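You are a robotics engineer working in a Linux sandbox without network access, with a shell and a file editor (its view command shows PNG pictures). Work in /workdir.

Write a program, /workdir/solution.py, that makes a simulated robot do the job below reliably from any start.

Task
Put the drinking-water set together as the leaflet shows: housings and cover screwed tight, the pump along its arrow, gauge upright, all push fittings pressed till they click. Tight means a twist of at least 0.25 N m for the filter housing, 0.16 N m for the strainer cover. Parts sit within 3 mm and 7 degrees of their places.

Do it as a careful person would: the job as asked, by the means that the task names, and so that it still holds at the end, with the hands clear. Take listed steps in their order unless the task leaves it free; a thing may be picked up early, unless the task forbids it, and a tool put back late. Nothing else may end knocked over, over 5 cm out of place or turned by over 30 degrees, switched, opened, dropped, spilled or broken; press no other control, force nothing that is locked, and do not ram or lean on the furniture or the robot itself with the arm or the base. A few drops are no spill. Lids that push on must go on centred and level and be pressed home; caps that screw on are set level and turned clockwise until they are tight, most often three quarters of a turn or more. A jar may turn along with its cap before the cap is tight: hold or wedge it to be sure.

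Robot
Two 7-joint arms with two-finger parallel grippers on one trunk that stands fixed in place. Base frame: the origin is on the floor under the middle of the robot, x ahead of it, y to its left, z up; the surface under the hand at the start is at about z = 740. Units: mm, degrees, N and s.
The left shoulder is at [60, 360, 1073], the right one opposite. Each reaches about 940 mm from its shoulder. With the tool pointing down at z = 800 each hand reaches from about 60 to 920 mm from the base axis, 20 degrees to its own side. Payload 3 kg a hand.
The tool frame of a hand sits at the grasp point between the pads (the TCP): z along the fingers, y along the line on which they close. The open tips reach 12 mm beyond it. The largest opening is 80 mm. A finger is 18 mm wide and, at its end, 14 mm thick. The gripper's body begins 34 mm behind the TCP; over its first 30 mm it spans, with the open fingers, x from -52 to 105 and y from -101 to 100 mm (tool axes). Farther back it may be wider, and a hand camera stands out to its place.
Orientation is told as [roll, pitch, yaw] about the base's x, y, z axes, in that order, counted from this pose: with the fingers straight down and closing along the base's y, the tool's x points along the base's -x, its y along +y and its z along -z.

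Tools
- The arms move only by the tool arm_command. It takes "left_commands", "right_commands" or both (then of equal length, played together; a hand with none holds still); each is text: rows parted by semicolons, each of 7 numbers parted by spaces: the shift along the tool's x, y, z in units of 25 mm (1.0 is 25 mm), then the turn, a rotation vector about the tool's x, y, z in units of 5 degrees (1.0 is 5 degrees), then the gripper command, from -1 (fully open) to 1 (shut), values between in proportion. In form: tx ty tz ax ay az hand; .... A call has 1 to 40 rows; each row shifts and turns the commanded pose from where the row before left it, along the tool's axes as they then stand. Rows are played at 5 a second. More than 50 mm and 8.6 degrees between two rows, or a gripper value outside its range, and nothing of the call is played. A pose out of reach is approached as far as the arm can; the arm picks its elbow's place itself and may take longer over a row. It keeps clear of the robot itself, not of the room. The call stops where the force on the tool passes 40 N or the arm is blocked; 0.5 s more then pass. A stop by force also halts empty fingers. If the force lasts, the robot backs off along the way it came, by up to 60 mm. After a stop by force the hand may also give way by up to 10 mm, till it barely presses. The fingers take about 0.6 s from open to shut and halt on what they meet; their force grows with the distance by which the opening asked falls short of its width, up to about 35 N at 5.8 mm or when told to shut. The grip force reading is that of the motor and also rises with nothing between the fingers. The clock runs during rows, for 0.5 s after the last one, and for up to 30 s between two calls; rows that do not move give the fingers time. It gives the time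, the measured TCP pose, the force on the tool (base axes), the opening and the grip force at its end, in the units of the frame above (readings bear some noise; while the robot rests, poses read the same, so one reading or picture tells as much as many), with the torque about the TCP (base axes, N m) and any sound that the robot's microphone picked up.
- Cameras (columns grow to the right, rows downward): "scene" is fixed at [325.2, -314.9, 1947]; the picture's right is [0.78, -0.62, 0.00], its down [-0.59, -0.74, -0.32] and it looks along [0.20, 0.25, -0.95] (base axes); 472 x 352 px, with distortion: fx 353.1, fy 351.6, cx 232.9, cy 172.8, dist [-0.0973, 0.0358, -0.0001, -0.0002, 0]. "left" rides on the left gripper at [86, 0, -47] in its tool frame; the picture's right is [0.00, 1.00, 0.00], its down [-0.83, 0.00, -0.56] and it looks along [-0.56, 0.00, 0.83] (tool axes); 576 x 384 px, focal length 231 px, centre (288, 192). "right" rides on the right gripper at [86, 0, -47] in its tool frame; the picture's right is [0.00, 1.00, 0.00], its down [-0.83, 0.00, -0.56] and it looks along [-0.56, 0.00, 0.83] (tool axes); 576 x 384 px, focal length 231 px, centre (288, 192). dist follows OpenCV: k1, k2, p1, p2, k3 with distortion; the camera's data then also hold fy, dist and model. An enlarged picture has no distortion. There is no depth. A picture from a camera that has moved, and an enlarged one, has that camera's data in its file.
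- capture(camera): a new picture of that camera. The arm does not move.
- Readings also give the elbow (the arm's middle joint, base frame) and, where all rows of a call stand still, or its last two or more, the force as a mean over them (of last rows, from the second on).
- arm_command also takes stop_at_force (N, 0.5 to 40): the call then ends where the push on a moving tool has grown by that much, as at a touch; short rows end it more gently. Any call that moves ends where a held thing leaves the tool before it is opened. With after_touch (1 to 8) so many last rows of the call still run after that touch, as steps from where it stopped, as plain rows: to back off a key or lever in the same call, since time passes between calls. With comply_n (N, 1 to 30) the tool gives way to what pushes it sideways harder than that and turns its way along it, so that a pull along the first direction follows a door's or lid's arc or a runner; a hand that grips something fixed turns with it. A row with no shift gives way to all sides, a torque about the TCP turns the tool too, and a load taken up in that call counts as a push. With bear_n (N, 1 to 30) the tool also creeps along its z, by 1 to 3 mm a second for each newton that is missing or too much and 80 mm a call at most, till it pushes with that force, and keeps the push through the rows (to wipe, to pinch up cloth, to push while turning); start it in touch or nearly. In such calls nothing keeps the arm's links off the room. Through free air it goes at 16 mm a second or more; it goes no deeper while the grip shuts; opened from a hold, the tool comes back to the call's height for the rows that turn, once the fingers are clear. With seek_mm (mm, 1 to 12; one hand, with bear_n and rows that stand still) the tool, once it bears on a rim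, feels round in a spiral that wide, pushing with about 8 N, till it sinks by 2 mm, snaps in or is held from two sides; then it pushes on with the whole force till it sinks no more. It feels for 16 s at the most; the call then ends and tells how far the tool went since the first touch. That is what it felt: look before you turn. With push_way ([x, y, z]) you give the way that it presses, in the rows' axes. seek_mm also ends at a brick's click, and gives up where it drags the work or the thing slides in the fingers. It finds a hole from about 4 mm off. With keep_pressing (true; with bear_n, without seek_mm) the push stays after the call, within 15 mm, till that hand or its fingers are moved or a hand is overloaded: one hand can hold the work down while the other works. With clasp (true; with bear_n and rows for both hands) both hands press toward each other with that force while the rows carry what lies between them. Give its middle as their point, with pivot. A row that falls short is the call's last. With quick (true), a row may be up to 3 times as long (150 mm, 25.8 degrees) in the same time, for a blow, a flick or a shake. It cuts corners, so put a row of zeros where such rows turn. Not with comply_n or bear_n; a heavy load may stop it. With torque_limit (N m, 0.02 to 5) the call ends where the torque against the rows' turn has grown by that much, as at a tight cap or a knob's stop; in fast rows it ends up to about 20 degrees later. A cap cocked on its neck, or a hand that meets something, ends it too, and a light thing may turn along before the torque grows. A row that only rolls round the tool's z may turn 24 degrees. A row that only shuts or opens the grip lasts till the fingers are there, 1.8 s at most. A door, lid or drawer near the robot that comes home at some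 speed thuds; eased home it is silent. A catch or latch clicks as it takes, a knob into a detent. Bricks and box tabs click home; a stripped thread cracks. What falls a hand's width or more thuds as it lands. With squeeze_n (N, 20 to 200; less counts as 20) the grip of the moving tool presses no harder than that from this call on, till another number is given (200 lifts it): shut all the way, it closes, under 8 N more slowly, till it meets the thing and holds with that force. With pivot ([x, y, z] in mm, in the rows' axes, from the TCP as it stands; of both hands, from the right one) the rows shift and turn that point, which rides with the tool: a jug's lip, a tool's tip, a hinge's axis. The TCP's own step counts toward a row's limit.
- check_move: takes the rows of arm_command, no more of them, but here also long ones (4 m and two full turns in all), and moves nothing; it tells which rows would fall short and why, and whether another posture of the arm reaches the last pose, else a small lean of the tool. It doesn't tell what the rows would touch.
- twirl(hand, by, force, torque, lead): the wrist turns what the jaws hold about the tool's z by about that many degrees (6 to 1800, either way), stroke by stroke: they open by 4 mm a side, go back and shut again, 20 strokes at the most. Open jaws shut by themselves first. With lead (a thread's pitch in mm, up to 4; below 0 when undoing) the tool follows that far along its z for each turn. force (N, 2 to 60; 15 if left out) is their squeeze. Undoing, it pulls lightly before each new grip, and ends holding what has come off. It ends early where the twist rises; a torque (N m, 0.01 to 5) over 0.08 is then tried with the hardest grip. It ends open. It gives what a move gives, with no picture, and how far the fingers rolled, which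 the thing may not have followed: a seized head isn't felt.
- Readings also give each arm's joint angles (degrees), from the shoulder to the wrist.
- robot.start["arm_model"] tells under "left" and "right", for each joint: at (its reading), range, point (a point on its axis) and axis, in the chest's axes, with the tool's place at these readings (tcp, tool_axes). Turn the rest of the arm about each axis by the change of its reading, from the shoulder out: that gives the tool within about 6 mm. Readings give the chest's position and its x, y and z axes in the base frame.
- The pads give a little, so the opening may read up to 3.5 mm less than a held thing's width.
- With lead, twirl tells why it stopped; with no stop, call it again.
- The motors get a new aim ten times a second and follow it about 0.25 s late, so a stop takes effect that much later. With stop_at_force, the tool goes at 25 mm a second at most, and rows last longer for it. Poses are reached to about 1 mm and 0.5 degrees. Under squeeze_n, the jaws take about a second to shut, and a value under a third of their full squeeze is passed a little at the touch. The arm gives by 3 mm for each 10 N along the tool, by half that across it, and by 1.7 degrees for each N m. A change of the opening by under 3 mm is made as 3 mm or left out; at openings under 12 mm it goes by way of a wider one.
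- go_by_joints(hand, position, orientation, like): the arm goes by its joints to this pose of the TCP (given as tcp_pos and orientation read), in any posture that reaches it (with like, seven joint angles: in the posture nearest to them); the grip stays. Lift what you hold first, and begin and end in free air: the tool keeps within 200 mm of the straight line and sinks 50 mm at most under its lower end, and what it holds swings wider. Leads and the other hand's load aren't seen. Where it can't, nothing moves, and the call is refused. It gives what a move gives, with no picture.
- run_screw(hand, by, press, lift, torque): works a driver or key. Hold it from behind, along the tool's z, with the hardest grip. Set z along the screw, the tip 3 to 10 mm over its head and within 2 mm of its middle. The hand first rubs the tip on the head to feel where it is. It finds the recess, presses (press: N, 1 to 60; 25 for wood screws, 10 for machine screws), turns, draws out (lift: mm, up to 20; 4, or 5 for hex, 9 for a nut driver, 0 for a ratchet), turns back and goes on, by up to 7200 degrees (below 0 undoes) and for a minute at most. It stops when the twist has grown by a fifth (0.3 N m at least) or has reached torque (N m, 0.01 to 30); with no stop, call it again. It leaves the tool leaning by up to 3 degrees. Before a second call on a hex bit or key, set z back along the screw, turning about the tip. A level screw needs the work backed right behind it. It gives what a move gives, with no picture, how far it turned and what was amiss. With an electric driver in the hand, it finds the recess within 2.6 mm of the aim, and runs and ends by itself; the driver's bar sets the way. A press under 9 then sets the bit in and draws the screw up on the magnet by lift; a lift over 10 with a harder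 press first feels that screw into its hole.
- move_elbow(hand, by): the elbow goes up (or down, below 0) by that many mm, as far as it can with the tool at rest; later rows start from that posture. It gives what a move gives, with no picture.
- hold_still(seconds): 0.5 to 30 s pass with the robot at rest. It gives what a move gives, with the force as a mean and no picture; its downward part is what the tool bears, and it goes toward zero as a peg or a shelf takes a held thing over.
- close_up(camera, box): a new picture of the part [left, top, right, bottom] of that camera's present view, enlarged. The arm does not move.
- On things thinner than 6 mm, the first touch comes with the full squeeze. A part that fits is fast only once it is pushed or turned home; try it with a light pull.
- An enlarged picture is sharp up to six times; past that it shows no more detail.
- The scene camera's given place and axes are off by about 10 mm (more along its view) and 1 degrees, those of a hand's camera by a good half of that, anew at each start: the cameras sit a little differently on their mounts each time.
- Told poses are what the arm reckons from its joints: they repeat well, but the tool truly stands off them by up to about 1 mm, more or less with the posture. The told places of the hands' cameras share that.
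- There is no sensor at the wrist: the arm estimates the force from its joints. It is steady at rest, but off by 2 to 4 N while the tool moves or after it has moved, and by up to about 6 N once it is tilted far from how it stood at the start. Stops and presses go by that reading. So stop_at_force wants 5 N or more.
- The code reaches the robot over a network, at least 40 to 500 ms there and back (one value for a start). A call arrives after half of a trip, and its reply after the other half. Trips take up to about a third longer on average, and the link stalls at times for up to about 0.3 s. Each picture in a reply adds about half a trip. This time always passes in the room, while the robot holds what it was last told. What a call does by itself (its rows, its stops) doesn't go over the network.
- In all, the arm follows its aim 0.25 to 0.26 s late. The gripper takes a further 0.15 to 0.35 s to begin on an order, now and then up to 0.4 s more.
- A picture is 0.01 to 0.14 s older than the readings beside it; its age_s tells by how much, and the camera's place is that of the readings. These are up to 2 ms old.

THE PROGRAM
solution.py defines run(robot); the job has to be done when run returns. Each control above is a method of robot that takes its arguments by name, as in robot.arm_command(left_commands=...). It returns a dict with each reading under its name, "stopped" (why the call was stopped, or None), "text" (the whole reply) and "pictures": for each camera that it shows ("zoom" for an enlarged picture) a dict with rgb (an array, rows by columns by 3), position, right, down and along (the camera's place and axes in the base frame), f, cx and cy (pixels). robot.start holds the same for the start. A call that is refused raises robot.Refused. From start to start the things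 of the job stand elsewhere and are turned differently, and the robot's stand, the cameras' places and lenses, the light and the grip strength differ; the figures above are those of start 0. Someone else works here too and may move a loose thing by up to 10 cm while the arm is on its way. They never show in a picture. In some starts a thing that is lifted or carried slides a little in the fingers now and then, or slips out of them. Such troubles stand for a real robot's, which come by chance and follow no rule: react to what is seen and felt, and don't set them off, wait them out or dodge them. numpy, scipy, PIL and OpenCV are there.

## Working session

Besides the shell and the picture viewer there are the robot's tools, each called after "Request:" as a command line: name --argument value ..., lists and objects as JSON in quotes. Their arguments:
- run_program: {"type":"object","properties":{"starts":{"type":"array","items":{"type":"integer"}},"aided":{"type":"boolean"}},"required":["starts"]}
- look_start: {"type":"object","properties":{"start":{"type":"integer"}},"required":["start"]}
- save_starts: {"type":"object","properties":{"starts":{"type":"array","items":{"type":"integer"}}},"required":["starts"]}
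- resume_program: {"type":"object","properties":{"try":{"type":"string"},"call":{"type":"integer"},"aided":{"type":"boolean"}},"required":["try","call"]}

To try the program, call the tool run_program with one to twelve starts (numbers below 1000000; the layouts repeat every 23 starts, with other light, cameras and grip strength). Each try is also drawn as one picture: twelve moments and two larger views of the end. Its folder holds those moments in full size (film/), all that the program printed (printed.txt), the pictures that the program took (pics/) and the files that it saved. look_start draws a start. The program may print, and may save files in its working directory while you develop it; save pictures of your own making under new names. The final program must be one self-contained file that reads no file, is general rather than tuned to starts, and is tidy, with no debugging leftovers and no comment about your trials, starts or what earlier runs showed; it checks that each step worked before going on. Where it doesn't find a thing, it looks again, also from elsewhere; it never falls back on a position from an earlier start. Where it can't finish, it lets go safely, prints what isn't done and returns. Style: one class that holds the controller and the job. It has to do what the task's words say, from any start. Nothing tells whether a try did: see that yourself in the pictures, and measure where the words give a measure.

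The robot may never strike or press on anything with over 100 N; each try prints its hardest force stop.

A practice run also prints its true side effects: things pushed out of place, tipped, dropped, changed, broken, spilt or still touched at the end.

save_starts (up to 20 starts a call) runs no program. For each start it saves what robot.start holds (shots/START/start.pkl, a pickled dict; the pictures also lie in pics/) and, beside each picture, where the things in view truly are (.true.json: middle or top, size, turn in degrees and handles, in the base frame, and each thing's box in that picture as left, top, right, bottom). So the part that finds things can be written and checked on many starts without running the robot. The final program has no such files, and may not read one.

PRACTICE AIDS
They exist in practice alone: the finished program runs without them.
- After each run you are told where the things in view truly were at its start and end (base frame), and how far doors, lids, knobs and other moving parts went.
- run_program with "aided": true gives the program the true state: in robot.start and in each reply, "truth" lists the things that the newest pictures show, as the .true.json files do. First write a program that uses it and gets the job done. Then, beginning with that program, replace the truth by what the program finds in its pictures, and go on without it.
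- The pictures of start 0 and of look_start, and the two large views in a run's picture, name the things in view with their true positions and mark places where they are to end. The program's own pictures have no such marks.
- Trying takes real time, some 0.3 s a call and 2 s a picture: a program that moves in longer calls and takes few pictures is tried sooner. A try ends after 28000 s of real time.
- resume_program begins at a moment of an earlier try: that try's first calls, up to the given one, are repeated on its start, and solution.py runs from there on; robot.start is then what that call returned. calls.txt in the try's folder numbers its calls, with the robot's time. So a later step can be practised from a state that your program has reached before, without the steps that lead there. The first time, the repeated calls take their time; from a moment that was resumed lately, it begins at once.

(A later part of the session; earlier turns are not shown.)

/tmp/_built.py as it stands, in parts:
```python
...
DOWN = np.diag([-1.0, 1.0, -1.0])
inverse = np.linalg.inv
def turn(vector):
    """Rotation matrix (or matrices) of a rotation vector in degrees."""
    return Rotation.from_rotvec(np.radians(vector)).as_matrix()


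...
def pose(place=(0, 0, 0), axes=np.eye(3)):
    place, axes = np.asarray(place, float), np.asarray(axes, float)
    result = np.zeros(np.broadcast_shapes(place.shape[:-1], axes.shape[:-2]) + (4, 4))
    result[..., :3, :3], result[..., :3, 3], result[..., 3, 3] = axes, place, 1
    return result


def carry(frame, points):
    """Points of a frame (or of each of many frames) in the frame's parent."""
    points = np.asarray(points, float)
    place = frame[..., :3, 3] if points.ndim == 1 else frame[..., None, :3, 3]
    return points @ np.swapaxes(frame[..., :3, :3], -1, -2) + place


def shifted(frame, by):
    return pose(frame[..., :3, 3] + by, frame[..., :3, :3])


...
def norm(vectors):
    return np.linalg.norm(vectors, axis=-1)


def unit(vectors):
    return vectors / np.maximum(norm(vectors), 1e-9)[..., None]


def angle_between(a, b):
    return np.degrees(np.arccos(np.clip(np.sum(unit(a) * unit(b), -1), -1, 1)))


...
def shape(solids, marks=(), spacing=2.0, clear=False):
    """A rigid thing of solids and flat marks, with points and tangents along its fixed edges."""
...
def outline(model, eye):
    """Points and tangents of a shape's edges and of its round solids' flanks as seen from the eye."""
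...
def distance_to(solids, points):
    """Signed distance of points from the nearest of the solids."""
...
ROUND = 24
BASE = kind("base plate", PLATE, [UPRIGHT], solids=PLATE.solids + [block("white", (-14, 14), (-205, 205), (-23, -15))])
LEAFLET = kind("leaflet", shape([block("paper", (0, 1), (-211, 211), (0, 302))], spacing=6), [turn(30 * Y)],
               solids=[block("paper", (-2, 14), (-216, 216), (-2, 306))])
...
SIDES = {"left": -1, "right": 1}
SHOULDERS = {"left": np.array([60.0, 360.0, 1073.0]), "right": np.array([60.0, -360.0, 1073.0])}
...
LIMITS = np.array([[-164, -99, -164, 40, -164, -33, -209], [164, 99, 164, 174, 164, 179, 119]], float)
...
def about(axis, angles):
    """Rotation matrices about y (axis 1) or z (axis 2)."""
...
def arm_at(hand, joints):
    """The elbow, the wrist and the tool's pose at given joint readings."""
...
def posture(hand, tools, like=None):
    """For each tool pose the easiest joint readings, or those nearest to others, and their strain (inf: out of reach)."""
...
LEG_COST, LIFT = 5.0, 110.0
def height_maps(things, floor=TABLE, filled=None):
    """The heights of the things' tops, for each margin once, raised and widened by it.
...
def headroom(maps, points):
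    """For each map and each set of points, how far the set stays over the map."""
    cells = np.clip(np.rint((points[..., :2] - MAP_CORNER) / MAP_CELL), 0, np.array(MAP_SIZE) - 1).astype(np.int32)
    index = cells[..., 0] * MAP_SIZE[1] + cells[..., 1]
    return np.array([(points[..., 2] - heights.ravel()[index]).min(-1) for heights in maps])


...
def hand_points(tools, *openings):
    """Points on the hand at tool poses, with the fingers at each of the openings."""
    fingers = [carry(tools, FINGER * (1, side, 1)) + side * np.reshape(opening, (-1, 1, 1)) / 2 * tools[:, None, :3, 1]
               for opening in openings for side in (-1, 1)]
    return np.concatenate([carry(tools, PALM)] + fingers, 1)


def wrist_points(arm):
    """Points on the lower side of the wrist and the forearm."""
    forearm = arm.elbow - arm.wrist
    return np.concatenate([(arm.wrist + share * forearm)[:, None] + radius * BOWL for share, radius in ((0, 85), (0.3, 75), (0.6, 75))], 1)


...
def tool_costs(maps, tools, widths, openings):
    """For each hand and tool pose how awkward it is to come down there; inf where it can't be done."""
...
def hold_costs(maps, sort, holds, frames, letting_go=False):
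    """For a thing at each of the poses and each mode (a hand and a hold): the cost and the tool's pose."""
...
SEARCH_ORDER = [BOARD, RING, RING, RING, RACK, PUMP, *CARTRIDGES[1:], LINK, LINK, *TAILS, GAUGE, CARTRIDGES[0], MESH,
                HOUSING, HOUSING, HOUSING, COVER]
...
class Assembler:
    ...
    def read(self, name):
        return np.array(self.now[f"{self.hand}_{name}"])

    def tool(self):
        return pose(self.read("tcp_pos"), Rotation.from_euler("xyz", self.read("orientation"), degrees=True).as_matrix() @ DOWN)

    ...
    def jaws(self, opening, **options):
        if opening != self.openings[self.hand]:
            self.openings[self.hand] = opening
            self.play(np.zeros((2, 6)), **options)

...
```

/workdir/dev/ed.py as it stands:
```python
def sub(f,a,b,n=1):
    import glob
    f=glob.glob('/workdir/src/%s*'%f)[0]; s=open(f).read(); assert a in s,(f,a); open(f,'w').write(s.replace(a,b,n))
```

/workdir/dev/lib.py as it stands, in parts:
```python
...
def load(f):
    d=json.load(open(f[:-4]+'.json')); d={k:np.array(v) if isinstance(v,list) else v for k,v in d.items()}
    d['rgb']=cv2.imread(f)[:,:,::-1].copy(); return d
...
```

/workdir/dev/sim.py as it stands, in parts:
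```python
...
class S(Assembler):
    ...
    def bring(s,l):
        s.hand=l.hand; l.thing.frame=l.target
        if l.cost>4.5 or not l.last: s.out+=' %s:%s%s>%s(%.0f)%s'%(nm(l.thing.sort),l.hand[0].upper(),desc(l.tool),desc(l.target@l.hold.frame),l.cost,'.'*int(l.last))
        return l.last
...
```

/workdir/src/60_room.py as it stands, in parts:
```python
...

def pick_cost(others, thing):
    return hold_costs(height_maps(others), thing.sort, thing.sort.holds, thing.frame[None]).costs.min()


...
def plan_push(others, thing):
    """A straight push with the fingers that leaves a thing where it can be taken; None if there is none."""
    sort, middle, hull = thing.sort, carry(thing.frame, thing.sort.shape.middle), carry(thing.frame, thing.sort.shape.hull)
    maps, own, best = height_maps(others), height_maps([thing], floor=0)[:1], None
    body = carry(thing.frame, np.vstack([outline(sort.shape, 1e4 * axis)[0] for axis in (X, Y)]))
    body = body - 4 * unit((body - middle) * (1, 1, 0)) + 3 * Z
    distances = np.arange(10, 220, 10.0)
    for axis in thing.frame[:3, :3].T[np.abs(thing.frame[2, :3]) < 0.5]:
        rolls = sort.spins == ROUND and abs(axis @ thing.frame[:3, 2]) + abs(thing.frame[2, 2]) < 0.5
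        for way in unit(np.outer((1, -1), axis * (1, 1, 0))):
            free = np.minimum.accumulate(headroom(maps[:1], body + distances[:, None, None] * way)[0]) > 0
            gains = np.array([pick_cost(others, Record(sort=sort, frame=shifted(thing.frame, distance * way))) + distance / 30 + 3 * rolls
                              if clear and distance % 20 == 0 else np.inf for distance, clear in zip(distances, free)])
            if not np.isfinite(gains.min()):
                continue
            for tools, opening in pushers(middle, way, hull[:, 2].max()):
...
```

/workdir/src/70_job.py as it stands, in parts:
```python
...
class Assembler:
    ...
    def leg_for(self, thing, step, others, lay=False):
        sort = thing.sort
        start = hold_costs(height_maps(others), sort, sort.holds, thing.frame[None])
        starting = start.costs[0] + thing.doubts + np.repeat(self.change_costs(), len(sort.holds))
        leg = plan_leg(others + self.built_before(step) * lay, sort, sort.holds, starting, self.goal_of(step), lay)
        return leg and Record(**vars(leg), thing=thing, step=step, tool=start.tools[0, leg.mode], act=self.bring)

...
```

```bash
cd /workdir && cat > /tmp/q3.py <<'EOF'
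import sys; sys.path.insert(0,'/workdir/dev')
from lib import *
K={k.name:k for k in [BASE,LEAFLET]+SEARCH_ORDER}
F=pickle.load(open('/workdir/dev/found/6.pkl','rb'))
T=[Record(sort=K[n],frame=f) for n,f in F]
th=T[19]; fixed=T[:3]+[T[6]]; maps=height_maps(fixed); own=height_maps([th],floor=0)[:1]
for hand,b in (('left',0),('left',-24),('right',0),('right',24)):
  for tilt in (20,25,30,35,40):
    for yaw in (0,180):
      t=pose((872,5,772),turn(b*Z)@turn(-tilt*Y)@DOWN@turn(yaw*Z))[None]
      p=posture(hand,t); p2=posture(hand,shifted(t,LIFT*Z)); a=arm_at(hand,p.joints)
      print(hand,b,tilt,yaw,'strain',p.strain,p2.strain,'hand',headroom(maps[:1],hand_points(t,0)).ravel(),'own',headroom(own,hand_points(t,0)).ravel(),'wrist',headroom(maps,wrist_points(a)).ravel(),p.joints[0].round())
EOF
python3 /tmp/q3.py
```

```text
left 0 20 0 strain [inf] [inf] hand [-15.88] own [-27.99] wrist [115.8  115.8  115.8  100.36] [   9.   98.  -78.   27.  -90.  -59. -201.]
left 0 20 180 strain [inf] [inf] hand [17.65] own [-27.99] wrist [ -7.5   -8.5  -10.51 -14.52] [  11.  107.  -73.   27.   90.   49. -201.]
left 0 25 0 strain [inf] [inf] hand [-25.67] own [-25.63] wrist [95.27 94.27 92.27 88.22] [  10.   99.  -76.   27.  -90.  -52. -201.]
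left 0 25 180 strain [inf] [inf] hand [17.32] own [-25.63] wrist [-35.65 -36.69 -38.7  -42.71] [  13.  108.  -70.   27.   90.   41. -201.]
left 0 30 0 strain [inf] [inf] hand [-35.51] own [-24.45] wrist [83.31 82.31 80.3  76.29] [  11.   99.  -74.   27.  -90.  -46. -201.]
left 0 30 180 strain [inf] [inf] hand [17.11] own [-24.45] wrist [-51.74 -61.24 -63.25 -67.26] [  15.  110.  -67.   27.   90.   33. -201.]
left 0 35 0 strain [inf] [3.39] hand [-45.3] own [-23.22] wrist [71.8  70.8  68.79 64.79] [  13.   99.  -72.   27.  -90.  -40. -201.]
left 0 35 180 strain [inf] [3.45] hand [15.51] own [-23.22] wrist [-72.34 -72.34 -72.34 -72.34] [  18.  111.  -64.   27.   90.   26. -201.]
left 0 40 0 strain [inf] [2.38] hand [-54.98] own [-22.23] wrist [69.41 59.97 57.96 53.95] [  14.  100.  -70.   27.  -90.  -33. -201.]
left 0 40 180 strain [inf] [2.39] hand [9.52] own [-22.23] wrist [-88.9 -88.9 -88.9 -88.9] [  20.  112.  -61.   27.   90.   19. -201.]
left -24 20 0 strain [inf] [inf] hand [8.99] own [-25.13] wrist [136.26 135.26 133.26 129.25] [  32.   93.  -80.   27.  -90.  -64. -201.]
left -24 20 180 strain [inf] [inf] hand [17.65] own [-25.13] wrist [80.68 79.68 57.7  50.81] [  33.   99.  -77.   27.   90.   58. -201.]
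left -24 25 0 strain [inf] [inf] hand [-1.6] own [-25.9] wrist [155.1  154.1  132.12 125.23] [  32.   93.  -79.   27.  -90.  -59. -201.]
left -24 25 180 strain [inf] [inf] hand [17.32] own [-25.9] wrist [42.93 41.93 39.93 35.93] [  34.  100.  -75.   27.   90.   51. -201.]
left -24 30 0 strain [inf] [3.6] hand [-12.28] own [-26.65] wrist [130.79 129.79 127.79 123.78] [  33.   93.  -77.   27.  -90.  -53. -201.]
left -24 30 180 strain [inf] [4.06] hand [17.11] own [-26.65] wrist [51.59 50.59 48.59 21.73] [  35.  100.  -73.   27.   90.   45. -201.]
left -24 35 0 strain [inf] [2.04] hand [-22.96] own [-27.38] wrist [129.1 128.1 126.1 122.1] [  35.   92.  -75.   27.  -90.  -48. -201.]
left -24 35 180 strain [inf] [2.5] hand [15.51] own [-27.38] wrist [-11.61 -12.61 -14.61 -18.61] [  37.  101.  -71.   27.   90.   38. -201.]
left -24 40 0 strain [inf] [1.46] hand [-33.57] own [-23.62] wrist [129.08 128.08 126.08 104.09] [  36.   92.  -74.   27.  -90.  -42. -201.]
left -24 40 180 strain [inf] [1.9] hand [9.52] own [-23.62] wrist [-17.72 -18.72 -20.72 -24.72] [  38.   91.  -39.   34.   61.   24. -201.]
right 0 20 0 strain [inf] [inf] hand [-15.88] own [-27.99] wrist [113.91 113.91 113.91 113.91] [   9.   98.  -78.   27.  -90.  -58. -201.]
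right 0 20 180 strain [inf] [inf] hand [17.65] own [-27.99] wrist [-1.87 -1.87 -1.87 -1.87] [  11.  107.  -73.   27.   90.   48. -201.]
right 0 25 0 strain [inf] [inf] hand [-25.67] own [-25.63] wrist [101.48 101.48 101.48 101.48] [  10.   99.  -76.   27.  -90.  -52. -201.]
right 0 25 180 strain [inf] [inf] hand [17.32] own [-25.63] wrist [-30.33 -30.33 -30.33 -30.33] [  13.  109.  -70.   27.   90.   41. -201.]
right 0 30 0 strain [inf] [inf] hand [-35.51] own [-24.45] wrist [89.26 89.26 89.26 89.26] [  11.   99.  -73.   27.  -90.  -46. -201.]
right 0 30 180 strain [inf] [inf] hand [17.11] own [-24.45] wrist [-55.07 -55.07 -55.07 -80.13] [  15.  110.  -67.   27.   90.   33. -201.]
right 0 35 0 strain [inf] [4.49] hand [-45.3] own [-23.22] wrist [77.51 77.51 77.51 77.51] [  13.  100.  -71.   27.  -90.  -40. -201.]
right 0 35 180 strain [inf] [4.55] hand [15.51] own [-23.22] wrist [ -93.78  -94.78  -96.78 -100.79] [  18.  111.  -64.   27.   90.   25. -201.]
right 0 40 0 strain [inf] [2.97] hand [-54.98] own [-22.23] wrist [66.43 66.43 66.43 66.43] [  14.  100.  -69.   27.  -90.  -33. -201.]
right 0 40 180 strain [inf] [2.98] hand [9.52] own [-22.23] wrist [-110.32 -111.32 -113.32 -117.33] [  20.  112.  -61.   27.   90.   18. -201.]
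right 24 20 0 strain [inf] [inf] hand [17.65] own [-30.49] wrist [135.38 134.37 132.37 128.37] [  32.   93.  -80.   27.  -90.  -64. -201.]
right 24 20 180 strain [inf] [inf] hand [17.65] own [-30.49] wrist [79.72 78.72 56.74 49.85] [  33.   99.  -77.   27.   90.   57. -201.]
right 24 25 0 strain [inf] [inf] hand [13.33] own [-29.85] wrist [153.99 152.99 131.01 124.12] [  32.   93.  -79.   27.  -90.  -59. -201.]
right 24 25 180 strain [inf] [inf] hand [17.32] own [-29.85] wrist [41.76 40.76 38.76 34.76] [  34.  100.  -75.   27.   90.   51. -201.]
right 24 30 0 strain [inf] [4.85] hand [3.49] own [-31.99] wrist [152.34 128.46 126.46 122.46] [  33.   93.  -77.   27.  -90.  -53. -201.]
right 24 30 180 strain [inf] [5.3] hand [17.11] own [-31.99] wrist [50.26 49.26 47.26 20.4 ] [  35.  100.  -73.   27.   90.   44. -201.]
right 24 35 0 strain [inf] [2.59] hand [-6.3] own [-31.21] wrist [127.58 126.58 124.58 120.58] [  35.   93.  -75.   27.  -90.  -48. -201.]
right 24 35 180 strain [inf] [3.04] hand [15.51] own [-31.21] wrist [-13.06 -14.06 -16.06 -20.07] [  37.  101.  -71.   27.   90.   38. -201.]
right 24 40 0 strain [inf] [1.78] hand [-15.98] own [-30.04] wrist [127.39 126.39 124.39 102.39] [  36.   92.  -74.   27.  -90.  -42. -201.]
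right 24 40 180 strain [inf] [2.2] hand [9.52] own [-30.04] wrist [ 16.89  15.89 -28.12 -32.12] [  39.  101.  -69.   27.   90.   32. -201.]
```

```bash
cd /workdir && python3 - <<'EOF'
import sys; sys.path.insert(0,'dev')
from ed import sub
sub('60','''def pick_cost(others, thing):
    return hold_costs(height_maps(others), thing.sort, thing.sort.holds, thing.frame[None]).costs.min()
''','''def body_points(thing):
    """Points a little inside a resting thing's skin."""
    model = thing.sort.shape
    points = carry(thing.frame, np.vstack([outline(model, 1e4 * axis)[0] for axis in (X, Y)]))
    return points - 4 * unit((points - carry(thing.frame, model.middle)) * (1, 1, 0)) + 3 * Z


def pick_costs(others, thing):
    """For each mode the cost and the tool's pose for taking a thing; a lying round one may be turned by the closing jaws."""
    sort, maps = thing.sort, height_maps(others)
    best = hold_costs(maps, sort, sort.holds, thing.frame[None])
    costs, tools = best.costs[0], best.tools[0]
    if costs.min() > 3.5 and sort.spins == ROUND and abs(thing.frame[2, 2]) < 0.3:
        own, openings = height_maps([thing], floor=0)[:1], [hold.opening for hold in sort.holds] * len(SIDES)
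        for skew in (-20, -11, 11, 20):
            for height in np.linspace(0.2, 0.8, 3) * 2 * sort.shape.middle[2]:
                about_grasp = pose(carry(thing.frame, height * Z))
                turned = Record(sort=sort, frame=about_grasp @ pose(axes=turn(skew * Z)) @ inverse(about_grasp) @ thing.frame)
                if headroom(maps[:1], body_points(turned))[0] > 0:
                    other = hold_costs(maps, sort, sort.holds, turned.frame[None])
                    total = other.costs[0] + 2 + abs(skew) / 10
                    better = (total < costs) & (headroom(own, hand_points(other.tools[0], openings))[0] > 0)
                    costs[better], tools[better] = total[better], other.tools[0, better]
    return Record(costs=costs, tools=tools)


def pick_cost(others, thing):
    return pick_costs(others, thing).costs.min()
''')
sub('60','''    body = carry(thing.frame, np.vstack([outline(sort.shape, 1e4 * axis)[0] for axis in (X, Y)]))
    body = body - 4 * unit((body - middle) * (1, 1, 0)) + 3 * Z
    distances = np.arange(10, 220, 10.0)
''','''    body, distances = body_points(thing), np.arange(10, 220, 10.0)
''')
sub('70','''        start = hold_costs(height_maps(others), sort, sort.holds, thing.frame[None])
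        starting = start.costs[0] +''','''        start = pick_costs(others, thing)
        starting = start.costs +''')
sub('70','tool=start.tools[0, leg.mode]','tool=start.tools[leg.mode]')
s=open('dev/sim.py').read()
s=s.replace("s.hand=l.hand; l.thing.frame=l.target","sk=angle_between((l.tool@inverse(l.hold.frame))[:3,2],l.thing.frame[:3,2]); s.out+=' skew%.0f'%sk if sk>2 else ''; s.hand=l.hand; l.thing.frame=l.target")
open('dev/sim.py','w').write(s)
EOF
python3 dev/sim.py 6 1 3 & python3 dev/sim.py 18 22 7; wait
```

```text
18 11s  skew11 fiho:L50hr>42l(16) || fiho:R29hr>65l(10). blta:R0>0(7)
22 15s  PUSH lipi R12h o0 [  9. -18.](4) lipi:R18h>18h(10) stco:R25h>25h(11) || seri:L30h>30h(5). seri:L15h>15h(21) seri:R0>0(8). fiho:R35h>55l(5). fiho:L25h>25h(11) lipi:R34l>56h(5). blta:R0>0(8)
6 37s  || FAIL fiho[871.  22.] lipi:R50h>40l(5). blta:R0>0(7)
7 15s  || fiho:R35l>55h(5). fiho:R29hr>25h(13) lipi:R34h>56l(6). blta:R0>0(7) gaga:R0>0(16)
1 20s  PUSH fiho R0 o0 [  4. -40.](5) || fiho:L0>0(8) fiho:R29lr>65h(10). lipi:R18h>18h(8) blta:R0>0(7)
3 41s  blta:R0>0(9) || seri:L44h>44h(5). fiho:R35h>55l(5). FAIL fiho[ 933. -452.] stco:L0>0(7) lipi:R50h>40l(5). lipi:R0>0(8)
```

```bash
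cd /workdir && cat > /tmp/q4.py <<'EOF'
import sys; sys.path.insert(0,'/workdir/dev')
from lib import *
K={k.name:k for k in [BASE,LEAFLET]+SEARCH_ORDER}
rng=np.random.default_rng(0)
for n in (6,3,1,18,7):
    F=pickle.load(open('/workdir/dev/found/%d.pkl'%n,'rb')); T=[Record(sort=K[a],frame=f) for a,f in F]
    fixed=T[:3]+[T[6]]; maps=height_maps(fixed)
    for th in T[17:20]:
        c0=hold_costs(maps,th.sort,th.sort.holds,th.frame[None]).costs.min()
        if c0<3: continue
        print('start',n,carry(th.frame,th.sort.shape.middle).round(),th.frame[:3,2],'plain',c0,'with skew',pick_cost(fixed,th),'plate',T[0].frame[:2,3].round(),'leaflet',T[1].frame[:2,3].round())
        N=60000; h=rng.uniform(12,97,N); lean=rng.uniform(25,155,N); roll=rng.uniform(-35,35,N); skew=rng.uniform(-20,20,N)*(rng.random(N)<.6); off=rng.uniform(0,8,N); flip=rng.integers(0,2,N)*180
        ax=th.frame[:3,2]; B=pose(th.frame[:3,3],np.c_[-Z,np.cross(ax,-Z),ax])
        tools=B@pose(h[:,None]*Z,about(2,roll))@pose(-off[:,None]*X,about(1,-lean)@DOWN@about(2,flip))
        tools[:,:3,:3]=about(2,skew)@tools[:,:3,:3]
        c=tool_costs(maps,tools,55,np.where(skew==0,66,76))
        for nm,sel in (('noskew',skew==0),('skew',skew!=0)):
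            cc=np.where(sel,c.min(0)+6*np.abs(tools[:,2,1]),np.inf); print('  ',nm,np.isfinite(cc).sum())
            for i in np.argsort(cc)[:3]:
                if np.isfinite(cc[i]): print('     %.1f %s h%.0f lean%.0f roll%.0f skew%.0f off%.0f flip%d'%(cc[i],'LR'[c[:,i].argmin()],h[i],lean[i],roll[i],skew[i],off[i],flip[i]))
EOF
python3 /tmp/q4.py
```

```text
start 6 [872.  75. 767.] [0.02 1.   0.  ] plain inf with skew inf plate [719.   0.] leaflet [958.  58.]
   noskew 0
   skew 11
     2.8 L h93 lean48 roll-4 skew17 off7 flip0
     3.3 L h94 lean53 roll-4 skew19 off8 flip0
     3.8 L h97 lean59 roll-8 skew14 off3 flip0
start 3 [ 926. -504.  767.] [-0.13 -0.99 -0.  ] plain inf with skew inf plate [ 670. -150.] leaflet [ 876. -189.]
   noskew 0
   skew 0
start 1 [ 797. -227.  768.] [ 0.1  -0.99 -0.  ] plain inf with skew inf plate [ 670. -101.] leaflet [ 894. -137.]
   noskew 37
     2.6 R h16 lean81 roll-8 skew-0 off7 flip180
     2.6 R h35 lean92 roll-7 skew-0 off8 flip0
     2.7 R h20 lean84 roll-8 skew-0 off7 flip0
   skew 182
     1.6 R h97 lean129 roll1 skew17 off7 flip180
     2.4 R h85 lean108 roll-9 skew19 off7 flip180
     2.4 R h76 lean111 roll-9 skew16 off8 flip180
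start 18 [801.  19. 767.] [0.03 1.   0.  ] plain inf with skew 7.6153256256133375 plate [670. -50.] leaflet [908. -10.]
   noskew 5
     5.3 L h81 lean45 roll7 skew-0 off7 flip0
     6.8 L h77 lean34 roll8 skew0 off6 flip0
     7.5 L h53 lean31 roll6 skew0 off8 flip0
   skew 231
     3.0 L h70 lean42 roll12 skew13 off7 flip0
     3.1 L h81 lean52 roll12 skew17 off8 flip180
     3.1 L h73 lean50 roll10 skew19 off7 flip0
start 7 [ 915. -299.  767.] [ 0.38 -0.92  0.  ] plain 4.186140636757518 with skew 4.186140636757518 plate [670. -50.] leaflet [882.  73.]
   noskew 318
     2.8 R h16 lean105 roll17 skew-0 off7 flip180
     2.9 R h13 lean112 roll17 skew0 off5 flip180
     2.9 R h18 lean114 roll18 skew0 off8 flip180
   skew 452
     2.3 R h28 lean114 roll12 skew19 off5 flip180
     2.4 R h30 lean118 roll13 skew15 off6 flip180
     2.4 R h43 lean125 roll12 skew19 off1 flip180
```

```bash
cd /workdir && cat > /tmp/q5.py <<'EOF'
import sys; sys.path.insert(0,'/workdir/dev')
from lib import *
import lib
st=pickle.load(open('/workdir/shots/0/start.pkl','rb')); print([j['range'] for j in st['arm_model']['right']['joints']] if 'joints' in st['arm_model']['right'] else st['arm_model']['right'])
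K={k.name:k for k in [BASE,LEAFLET]+SEARCH_ORDER}
F=pickle.load(open('/workdir/dev/found/3.pkl','rb')); T=[Record(sort=K[a],frame=f) for a,f in F]
for n,f in F: print(n,carry(f,K[n].shape.middle).round(),f[:3,2].round(2))
th=[t for t in T[17:20] if t.frame[0,3]>920][0]; fixed=T[:3]+[T[6]]
print([round(float(pick_cost(fixed,Record(sort=th.sort,frame=shifted(th.frame,d*th.frame[:3,2])))),1) for d in range(-200,201,40)])
print([round(float(pick_cost(fixed,Record(sort=th.sort,frame=shifted(th.frame,d*X)))),1) for d in range(-40,1,5)])
EOF
python3 /tmp/q5.py; grep -o '"filter housing[^}]*' shots/3/pics/*.true.json | cut -c1-200 | head
```

```text
{'at': [8.81, -3.14, 4.85, 126.1, 0.32, 57.03, 13.5], 'range': [[-164.0, 164.0], [-99.0, 99.0], [-164.0, 164.0], [6.0, 174.0], [-164.0, 164.0], [-33.0, 179.0], [-209.0, 119.0]], 'point': [[60.0, -360.0, 0.0], [60.0, -360.0, 0.0], [42.9, -362.7, 315.5], [122.9, -343.2, 320.0], [479.8, -257.2, 180.3], [479.8, -257.2, 180.3], [565.3, -236.7, 73.3]], 'axis': [[0.0, 0.0, 1.0], [-0.1531, 0.9882, 0.0], [-0.0541, -0.0084, 0.9985], [-0.236, 0.9717, -0.0046], [0.8158, 0.1956, -0.5442], [-0.2331, 0.9725, 0.0001], [-0.0001, 0.0001, -1.0]], 'slides': [False, False, False, False, False, False, False], 'tcp': [565.3, -236.7, -26.7], 'tool_axes': [[-1.0, 0.0004, 0.0001], [0.0004, 1.0, 0.0001], [-0.0001, 0.0001, -1.0]]}
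base plate [ 670. -150.  777.] [0. 0. 1.]
leaflet [ 952. -187.  871.] [0.5  0.01 0.87]
board [ 582. -489.  749.] [-0. -0.  1.]
seal ring [594. 270. 750.] [0. 0. 1.]
seal ring [504. 277. 750.] [-0.  0.  1.]
seal ring [684. 264. 750.] [0. 0. 1.]
rack [592. 271. 744.] [ 0. -0.  1.]
pump [ 442. -487.  765.] [ 0. -0.  1.]
black cartridge [887.  61. 774.] [-0. -0.  1.]
orange cartridge [588. 370. 775.] [-0. -0.  1.]
link pipe [ 471. -267.  748.] [-0.73 -0.69 -0.  ]
link pipe [ 807. -310.  748.] [ 1.    0.03 -0.  ]
blue hose tail [ 804. -217.  749.] [ 0.88  0.48 -0.  ]
green hose tail [ 376. -380.  749.] [0.84 0.55 0.  ]
gauge [ 672. -513.  760.] [0. 0. 1.]
white cartridge [784.  74. 775.] [-0. -0.  1.]
strainer mesh [834. -19. 756.] [-0. -0.  1.]
filter housing [526. 166. 767.] [ 0.92  0.38 -0.  ]
filter housing [ 725. -428.  768.] [-0.98  0.18 -0.  ]
filter housing [ 926. -504.  767.] [-0.13 -0.99 -0.  ]
strainer cover [506.  24. 759.] [0.75 0.66 0.  ]
[inf, inf, inf, inf, inf, inf, inf, inf, inf, inf, inf]
[3.3, 6.3, inf, inf, inf, inf, inf, inf, inf]
shots/3/pics/000_left.true.json:"filter housing", "centre": [727.0, -426.0, 768.0], "size": [56.0, 56.0, 105.0], "yaw": -162.0, "tilt": 90, "foot_top_z": [740.0, 796.0]
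shots/3/pics/000_left.true.json:"filter housing", "centre": [931.0, -503.0, 768.0], "size": [56.0, 56.0, 105.0], "yaw": -98.0, "tilt": 90, "foot_top_z": [740.0, 796.0], "box": [0, 222, 29, 249]
shots/3/pics/000_left.true.json:"filter housing", "centre": [526.0, 164.0, 768.0], "size": [56.0, 56.0, 105.0], "yaw": -157.0, "tilt": 90, "foot_top_z": [740.0, 796.0], "box": [265, 0, 325, 65]
shots/3/pics/000_right.true.json:"filter housing", "centre": [727.0, -426.0, 768.0], "size": [56.0, 56.0, 105.0], "yaw": -162.0, "tilt": 90, "foot_top_z": [740.0, 796.0], "box": [211, 207, 238, 257]
shots/3/pics/000_right.true.json:"filter housing", "centre": [931.0, -503.0, 768.0], "size": [56.0, 56.0, 105.0], "yaw": -98.0, "tilt": 90, "foot_top_z": [740.0, 796.0], "box": [193, 275, 230, 299]
shots/3/pics/000_right.true.json:"filter housing", "centre": [526.0, 164.0, 768.0], "size": [56.0, 56.0, 105.0], "yaw": -157.0, "tilt": 90, "foot_top_z": [740.0, 796.0], "box": [519, 109, 576, 178]
shots/3/pics/000_scene.true.json:"filter housing", "centre": [727.0, -426.0, 768.0], "size": [56.0, 56.0, 105.0], "yaw": -162.0, "tilt": 90, "foot_top_z": [740.0, 796.0], "box": [316, 173, 347, 204]
shots/3/pics/000_scene.true.json:"filter housing", "centre": [931.0, -503.0, 768.0], "size": [56.0, 56.0, 105.0], "yaw": -98.0, "tilt": 90, "foot_top_z": [740.0, 796.0], "box": [359, 139, 392, 168]
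shots/3/pics/000_scene.true.json:"filter housing", "centre": [526.0, 164.0, 768.0], "size": [56.0, 56.0, 105.0], "yaw": -157.0, "tilt": 90, "foot_top_z": [740.0, 796.0], "box": [155, 134, 175, 165]
```

```bash
cd /workdir && cat > /tmp/q4.py <<'EOF'
import sys; sys.path.insert(0,'/workdir/dev')
from lib import *
K={k.name:k for k in [BASE,LEAFLET]+SEARCH_ORDER}
rng=np.random.default_rng(0)
F=pickle.load(open('/workdir/dev/found/3.pkl','rb')); T=[Record(sort=K[a],frame=f) for a,f in F]
fixed=T[:3]+[T[6]]; maps=height_maps(fixed); th=T[19]; th.frame=shifted(th.frame,(5,1,.7)); own=height_maps([th],floor=0)[:1]
for lim in (40,33,28):
        LIMITS[0,3]=lim
        N=200000; h=rng.uniform(12,97,N); lean=rng.uniform(25,155,N); roll=rng.uniform(-35,35,N); skew=rng.uniform(-30,30,N); off=rng.uniform(3,9,N); flip=rng.integers(0,2,N)*180; side=rng.uniform(-8,8,N); op=rng.uniform(64,80,N)
        ax=th.frame[:3,2]; B=pose(th.frame[:3,3],np.c_[-Z,np.cross(ax,-Z),ax])
        tools=B@pose(h[:,None]*Z,about(2,roll))@pose(-off[:,None]*X+side[:,None]*Y,about(1,-lean)@DOWN@about(2,flip))
        tools[:,:3,:3]=about(2,skew)@tools[:,:3,:3]
        ok=norm(tools[:,:3,3]-207*tools[:,:3,2]-SHOULDERS['right'])<805; idx=np.flatnonzero(ok)
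        c=tool_costs(maps,tools[idx],55,op[idx]).min(0); idx=idx[np.isfinite(c)]; c=c[np.isfinite(c)]
        res=[]
        for i,cc in zip(idx,c):
            d=distance_to(th.sort.solids,carry(inverse(th.frame),hand_points(tools[i][None],op[i])[0])).min()
            if d>1.5: res.append((abs(skew[i])/10+abs(roll[i])/10+off[i]/4+abs(side[i])/4,d,i))
        print('lim',lim,len(idx),len(res))
        for cc,d,i in sorted(res)[:6]: print('     %.1f gap%.1f h%.0f lean%.0f roll%.0f skew%.0f off%.0f side%.0f op%.0f flip%d'%(cc,d,h[i],lean[i],roll[i],skew[i],off[i],side[i],op[i],flip[i]),posture('right',tools[i]).joints[0].round())
EOF
python3 /tmp/q4.py; python3 - <<'EOF'
import pickle,numpy as np
g=pickle.load(open('/workdir/dev/gt.pkl','rb')); print(type(g), list(g)[:3]); k=list(g)[0]; print(str(g[k])[:400])
EOF
```

```text
lim 40 2 0
lim 33 44 3
     7.2 gap3.3 h85 lean122 roll23 skew27 off8 side1 op75 flip180 [ -3.  86. -20.  36.  -8.  27. -96.]
     9.0 gap1.6 h92 lean124 roll26 skew30 off9 side5 op71 flip180 [ -3.  85. -21.  39.  -7.  21. -96.]
     9.7 gap2.3 h12 lean58 roll27 skew-28 off9 side8 op79 flip0 [-15.  86.  18.  36.  13.  25.  89.]
lim 28 72 4
     7.3 gap2.4 h96 lean116 roll23 skew27 off8 side-1 op74 flip180 [  -6.   86.  -15.   33.   -2.   30. -106.]
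     7.4 gap1.6 h82 lean114 roll24 skew26 off8 side1 op74 flip180 [  -7.   87.  -12.   31.   -3.   31. -106.]
     7.4 gap1.7 h39 lean107 roll25 skew24 off9 side-1 op71 flip180 [  -6.   84.   -5.   34.   -3.   32. -106.]
     9.6 gap2.1 h12 lean65 roll27 skew-30 off9 side7 op76 flip180 [-12.  85.  12.  35.   3.  26. -76.]
<class 'dict'> ['/workdir/runs/009_start1', '/workdir/runs/010_start12', '/workdir/runs/010_start13']
[('seal ring', array([[ 9.99999708e-01, -2.84074267e-04,  7.09409003e-04,
         5.64509526e+02],
       [ 2.82380477e-04,  9.99997112e-01,  2.38656646e-03,
         3.59126776e+02],
       [-7.10084916e-04, -2.38636544e-03,  9.99996901e-01,
         7.47333598e+02],
       [ 0.00000000e+00,  0.00000000e+00,  0.00000000e+00,
         1.00000000e+00]]), np.float64(0.6507646816039705)), ('white ca
```

```bash
cd /workdir && wc -l src/*.py && ls runs | tail -10
```

```text
   13 src/00_head.py
  190 src/10_geom.py
  166 src/20_models.py
  138 src/30_fit.py
  269 src/40_find.py
  101 src/50_arm.py
  241 src/60_room.py
  535 src/70_job.py
 1653 total
025_start0
026_start0
027_start0
028_start0
029_start0
030_start0
031_start0
032_start0
033_start0
034_start0
```

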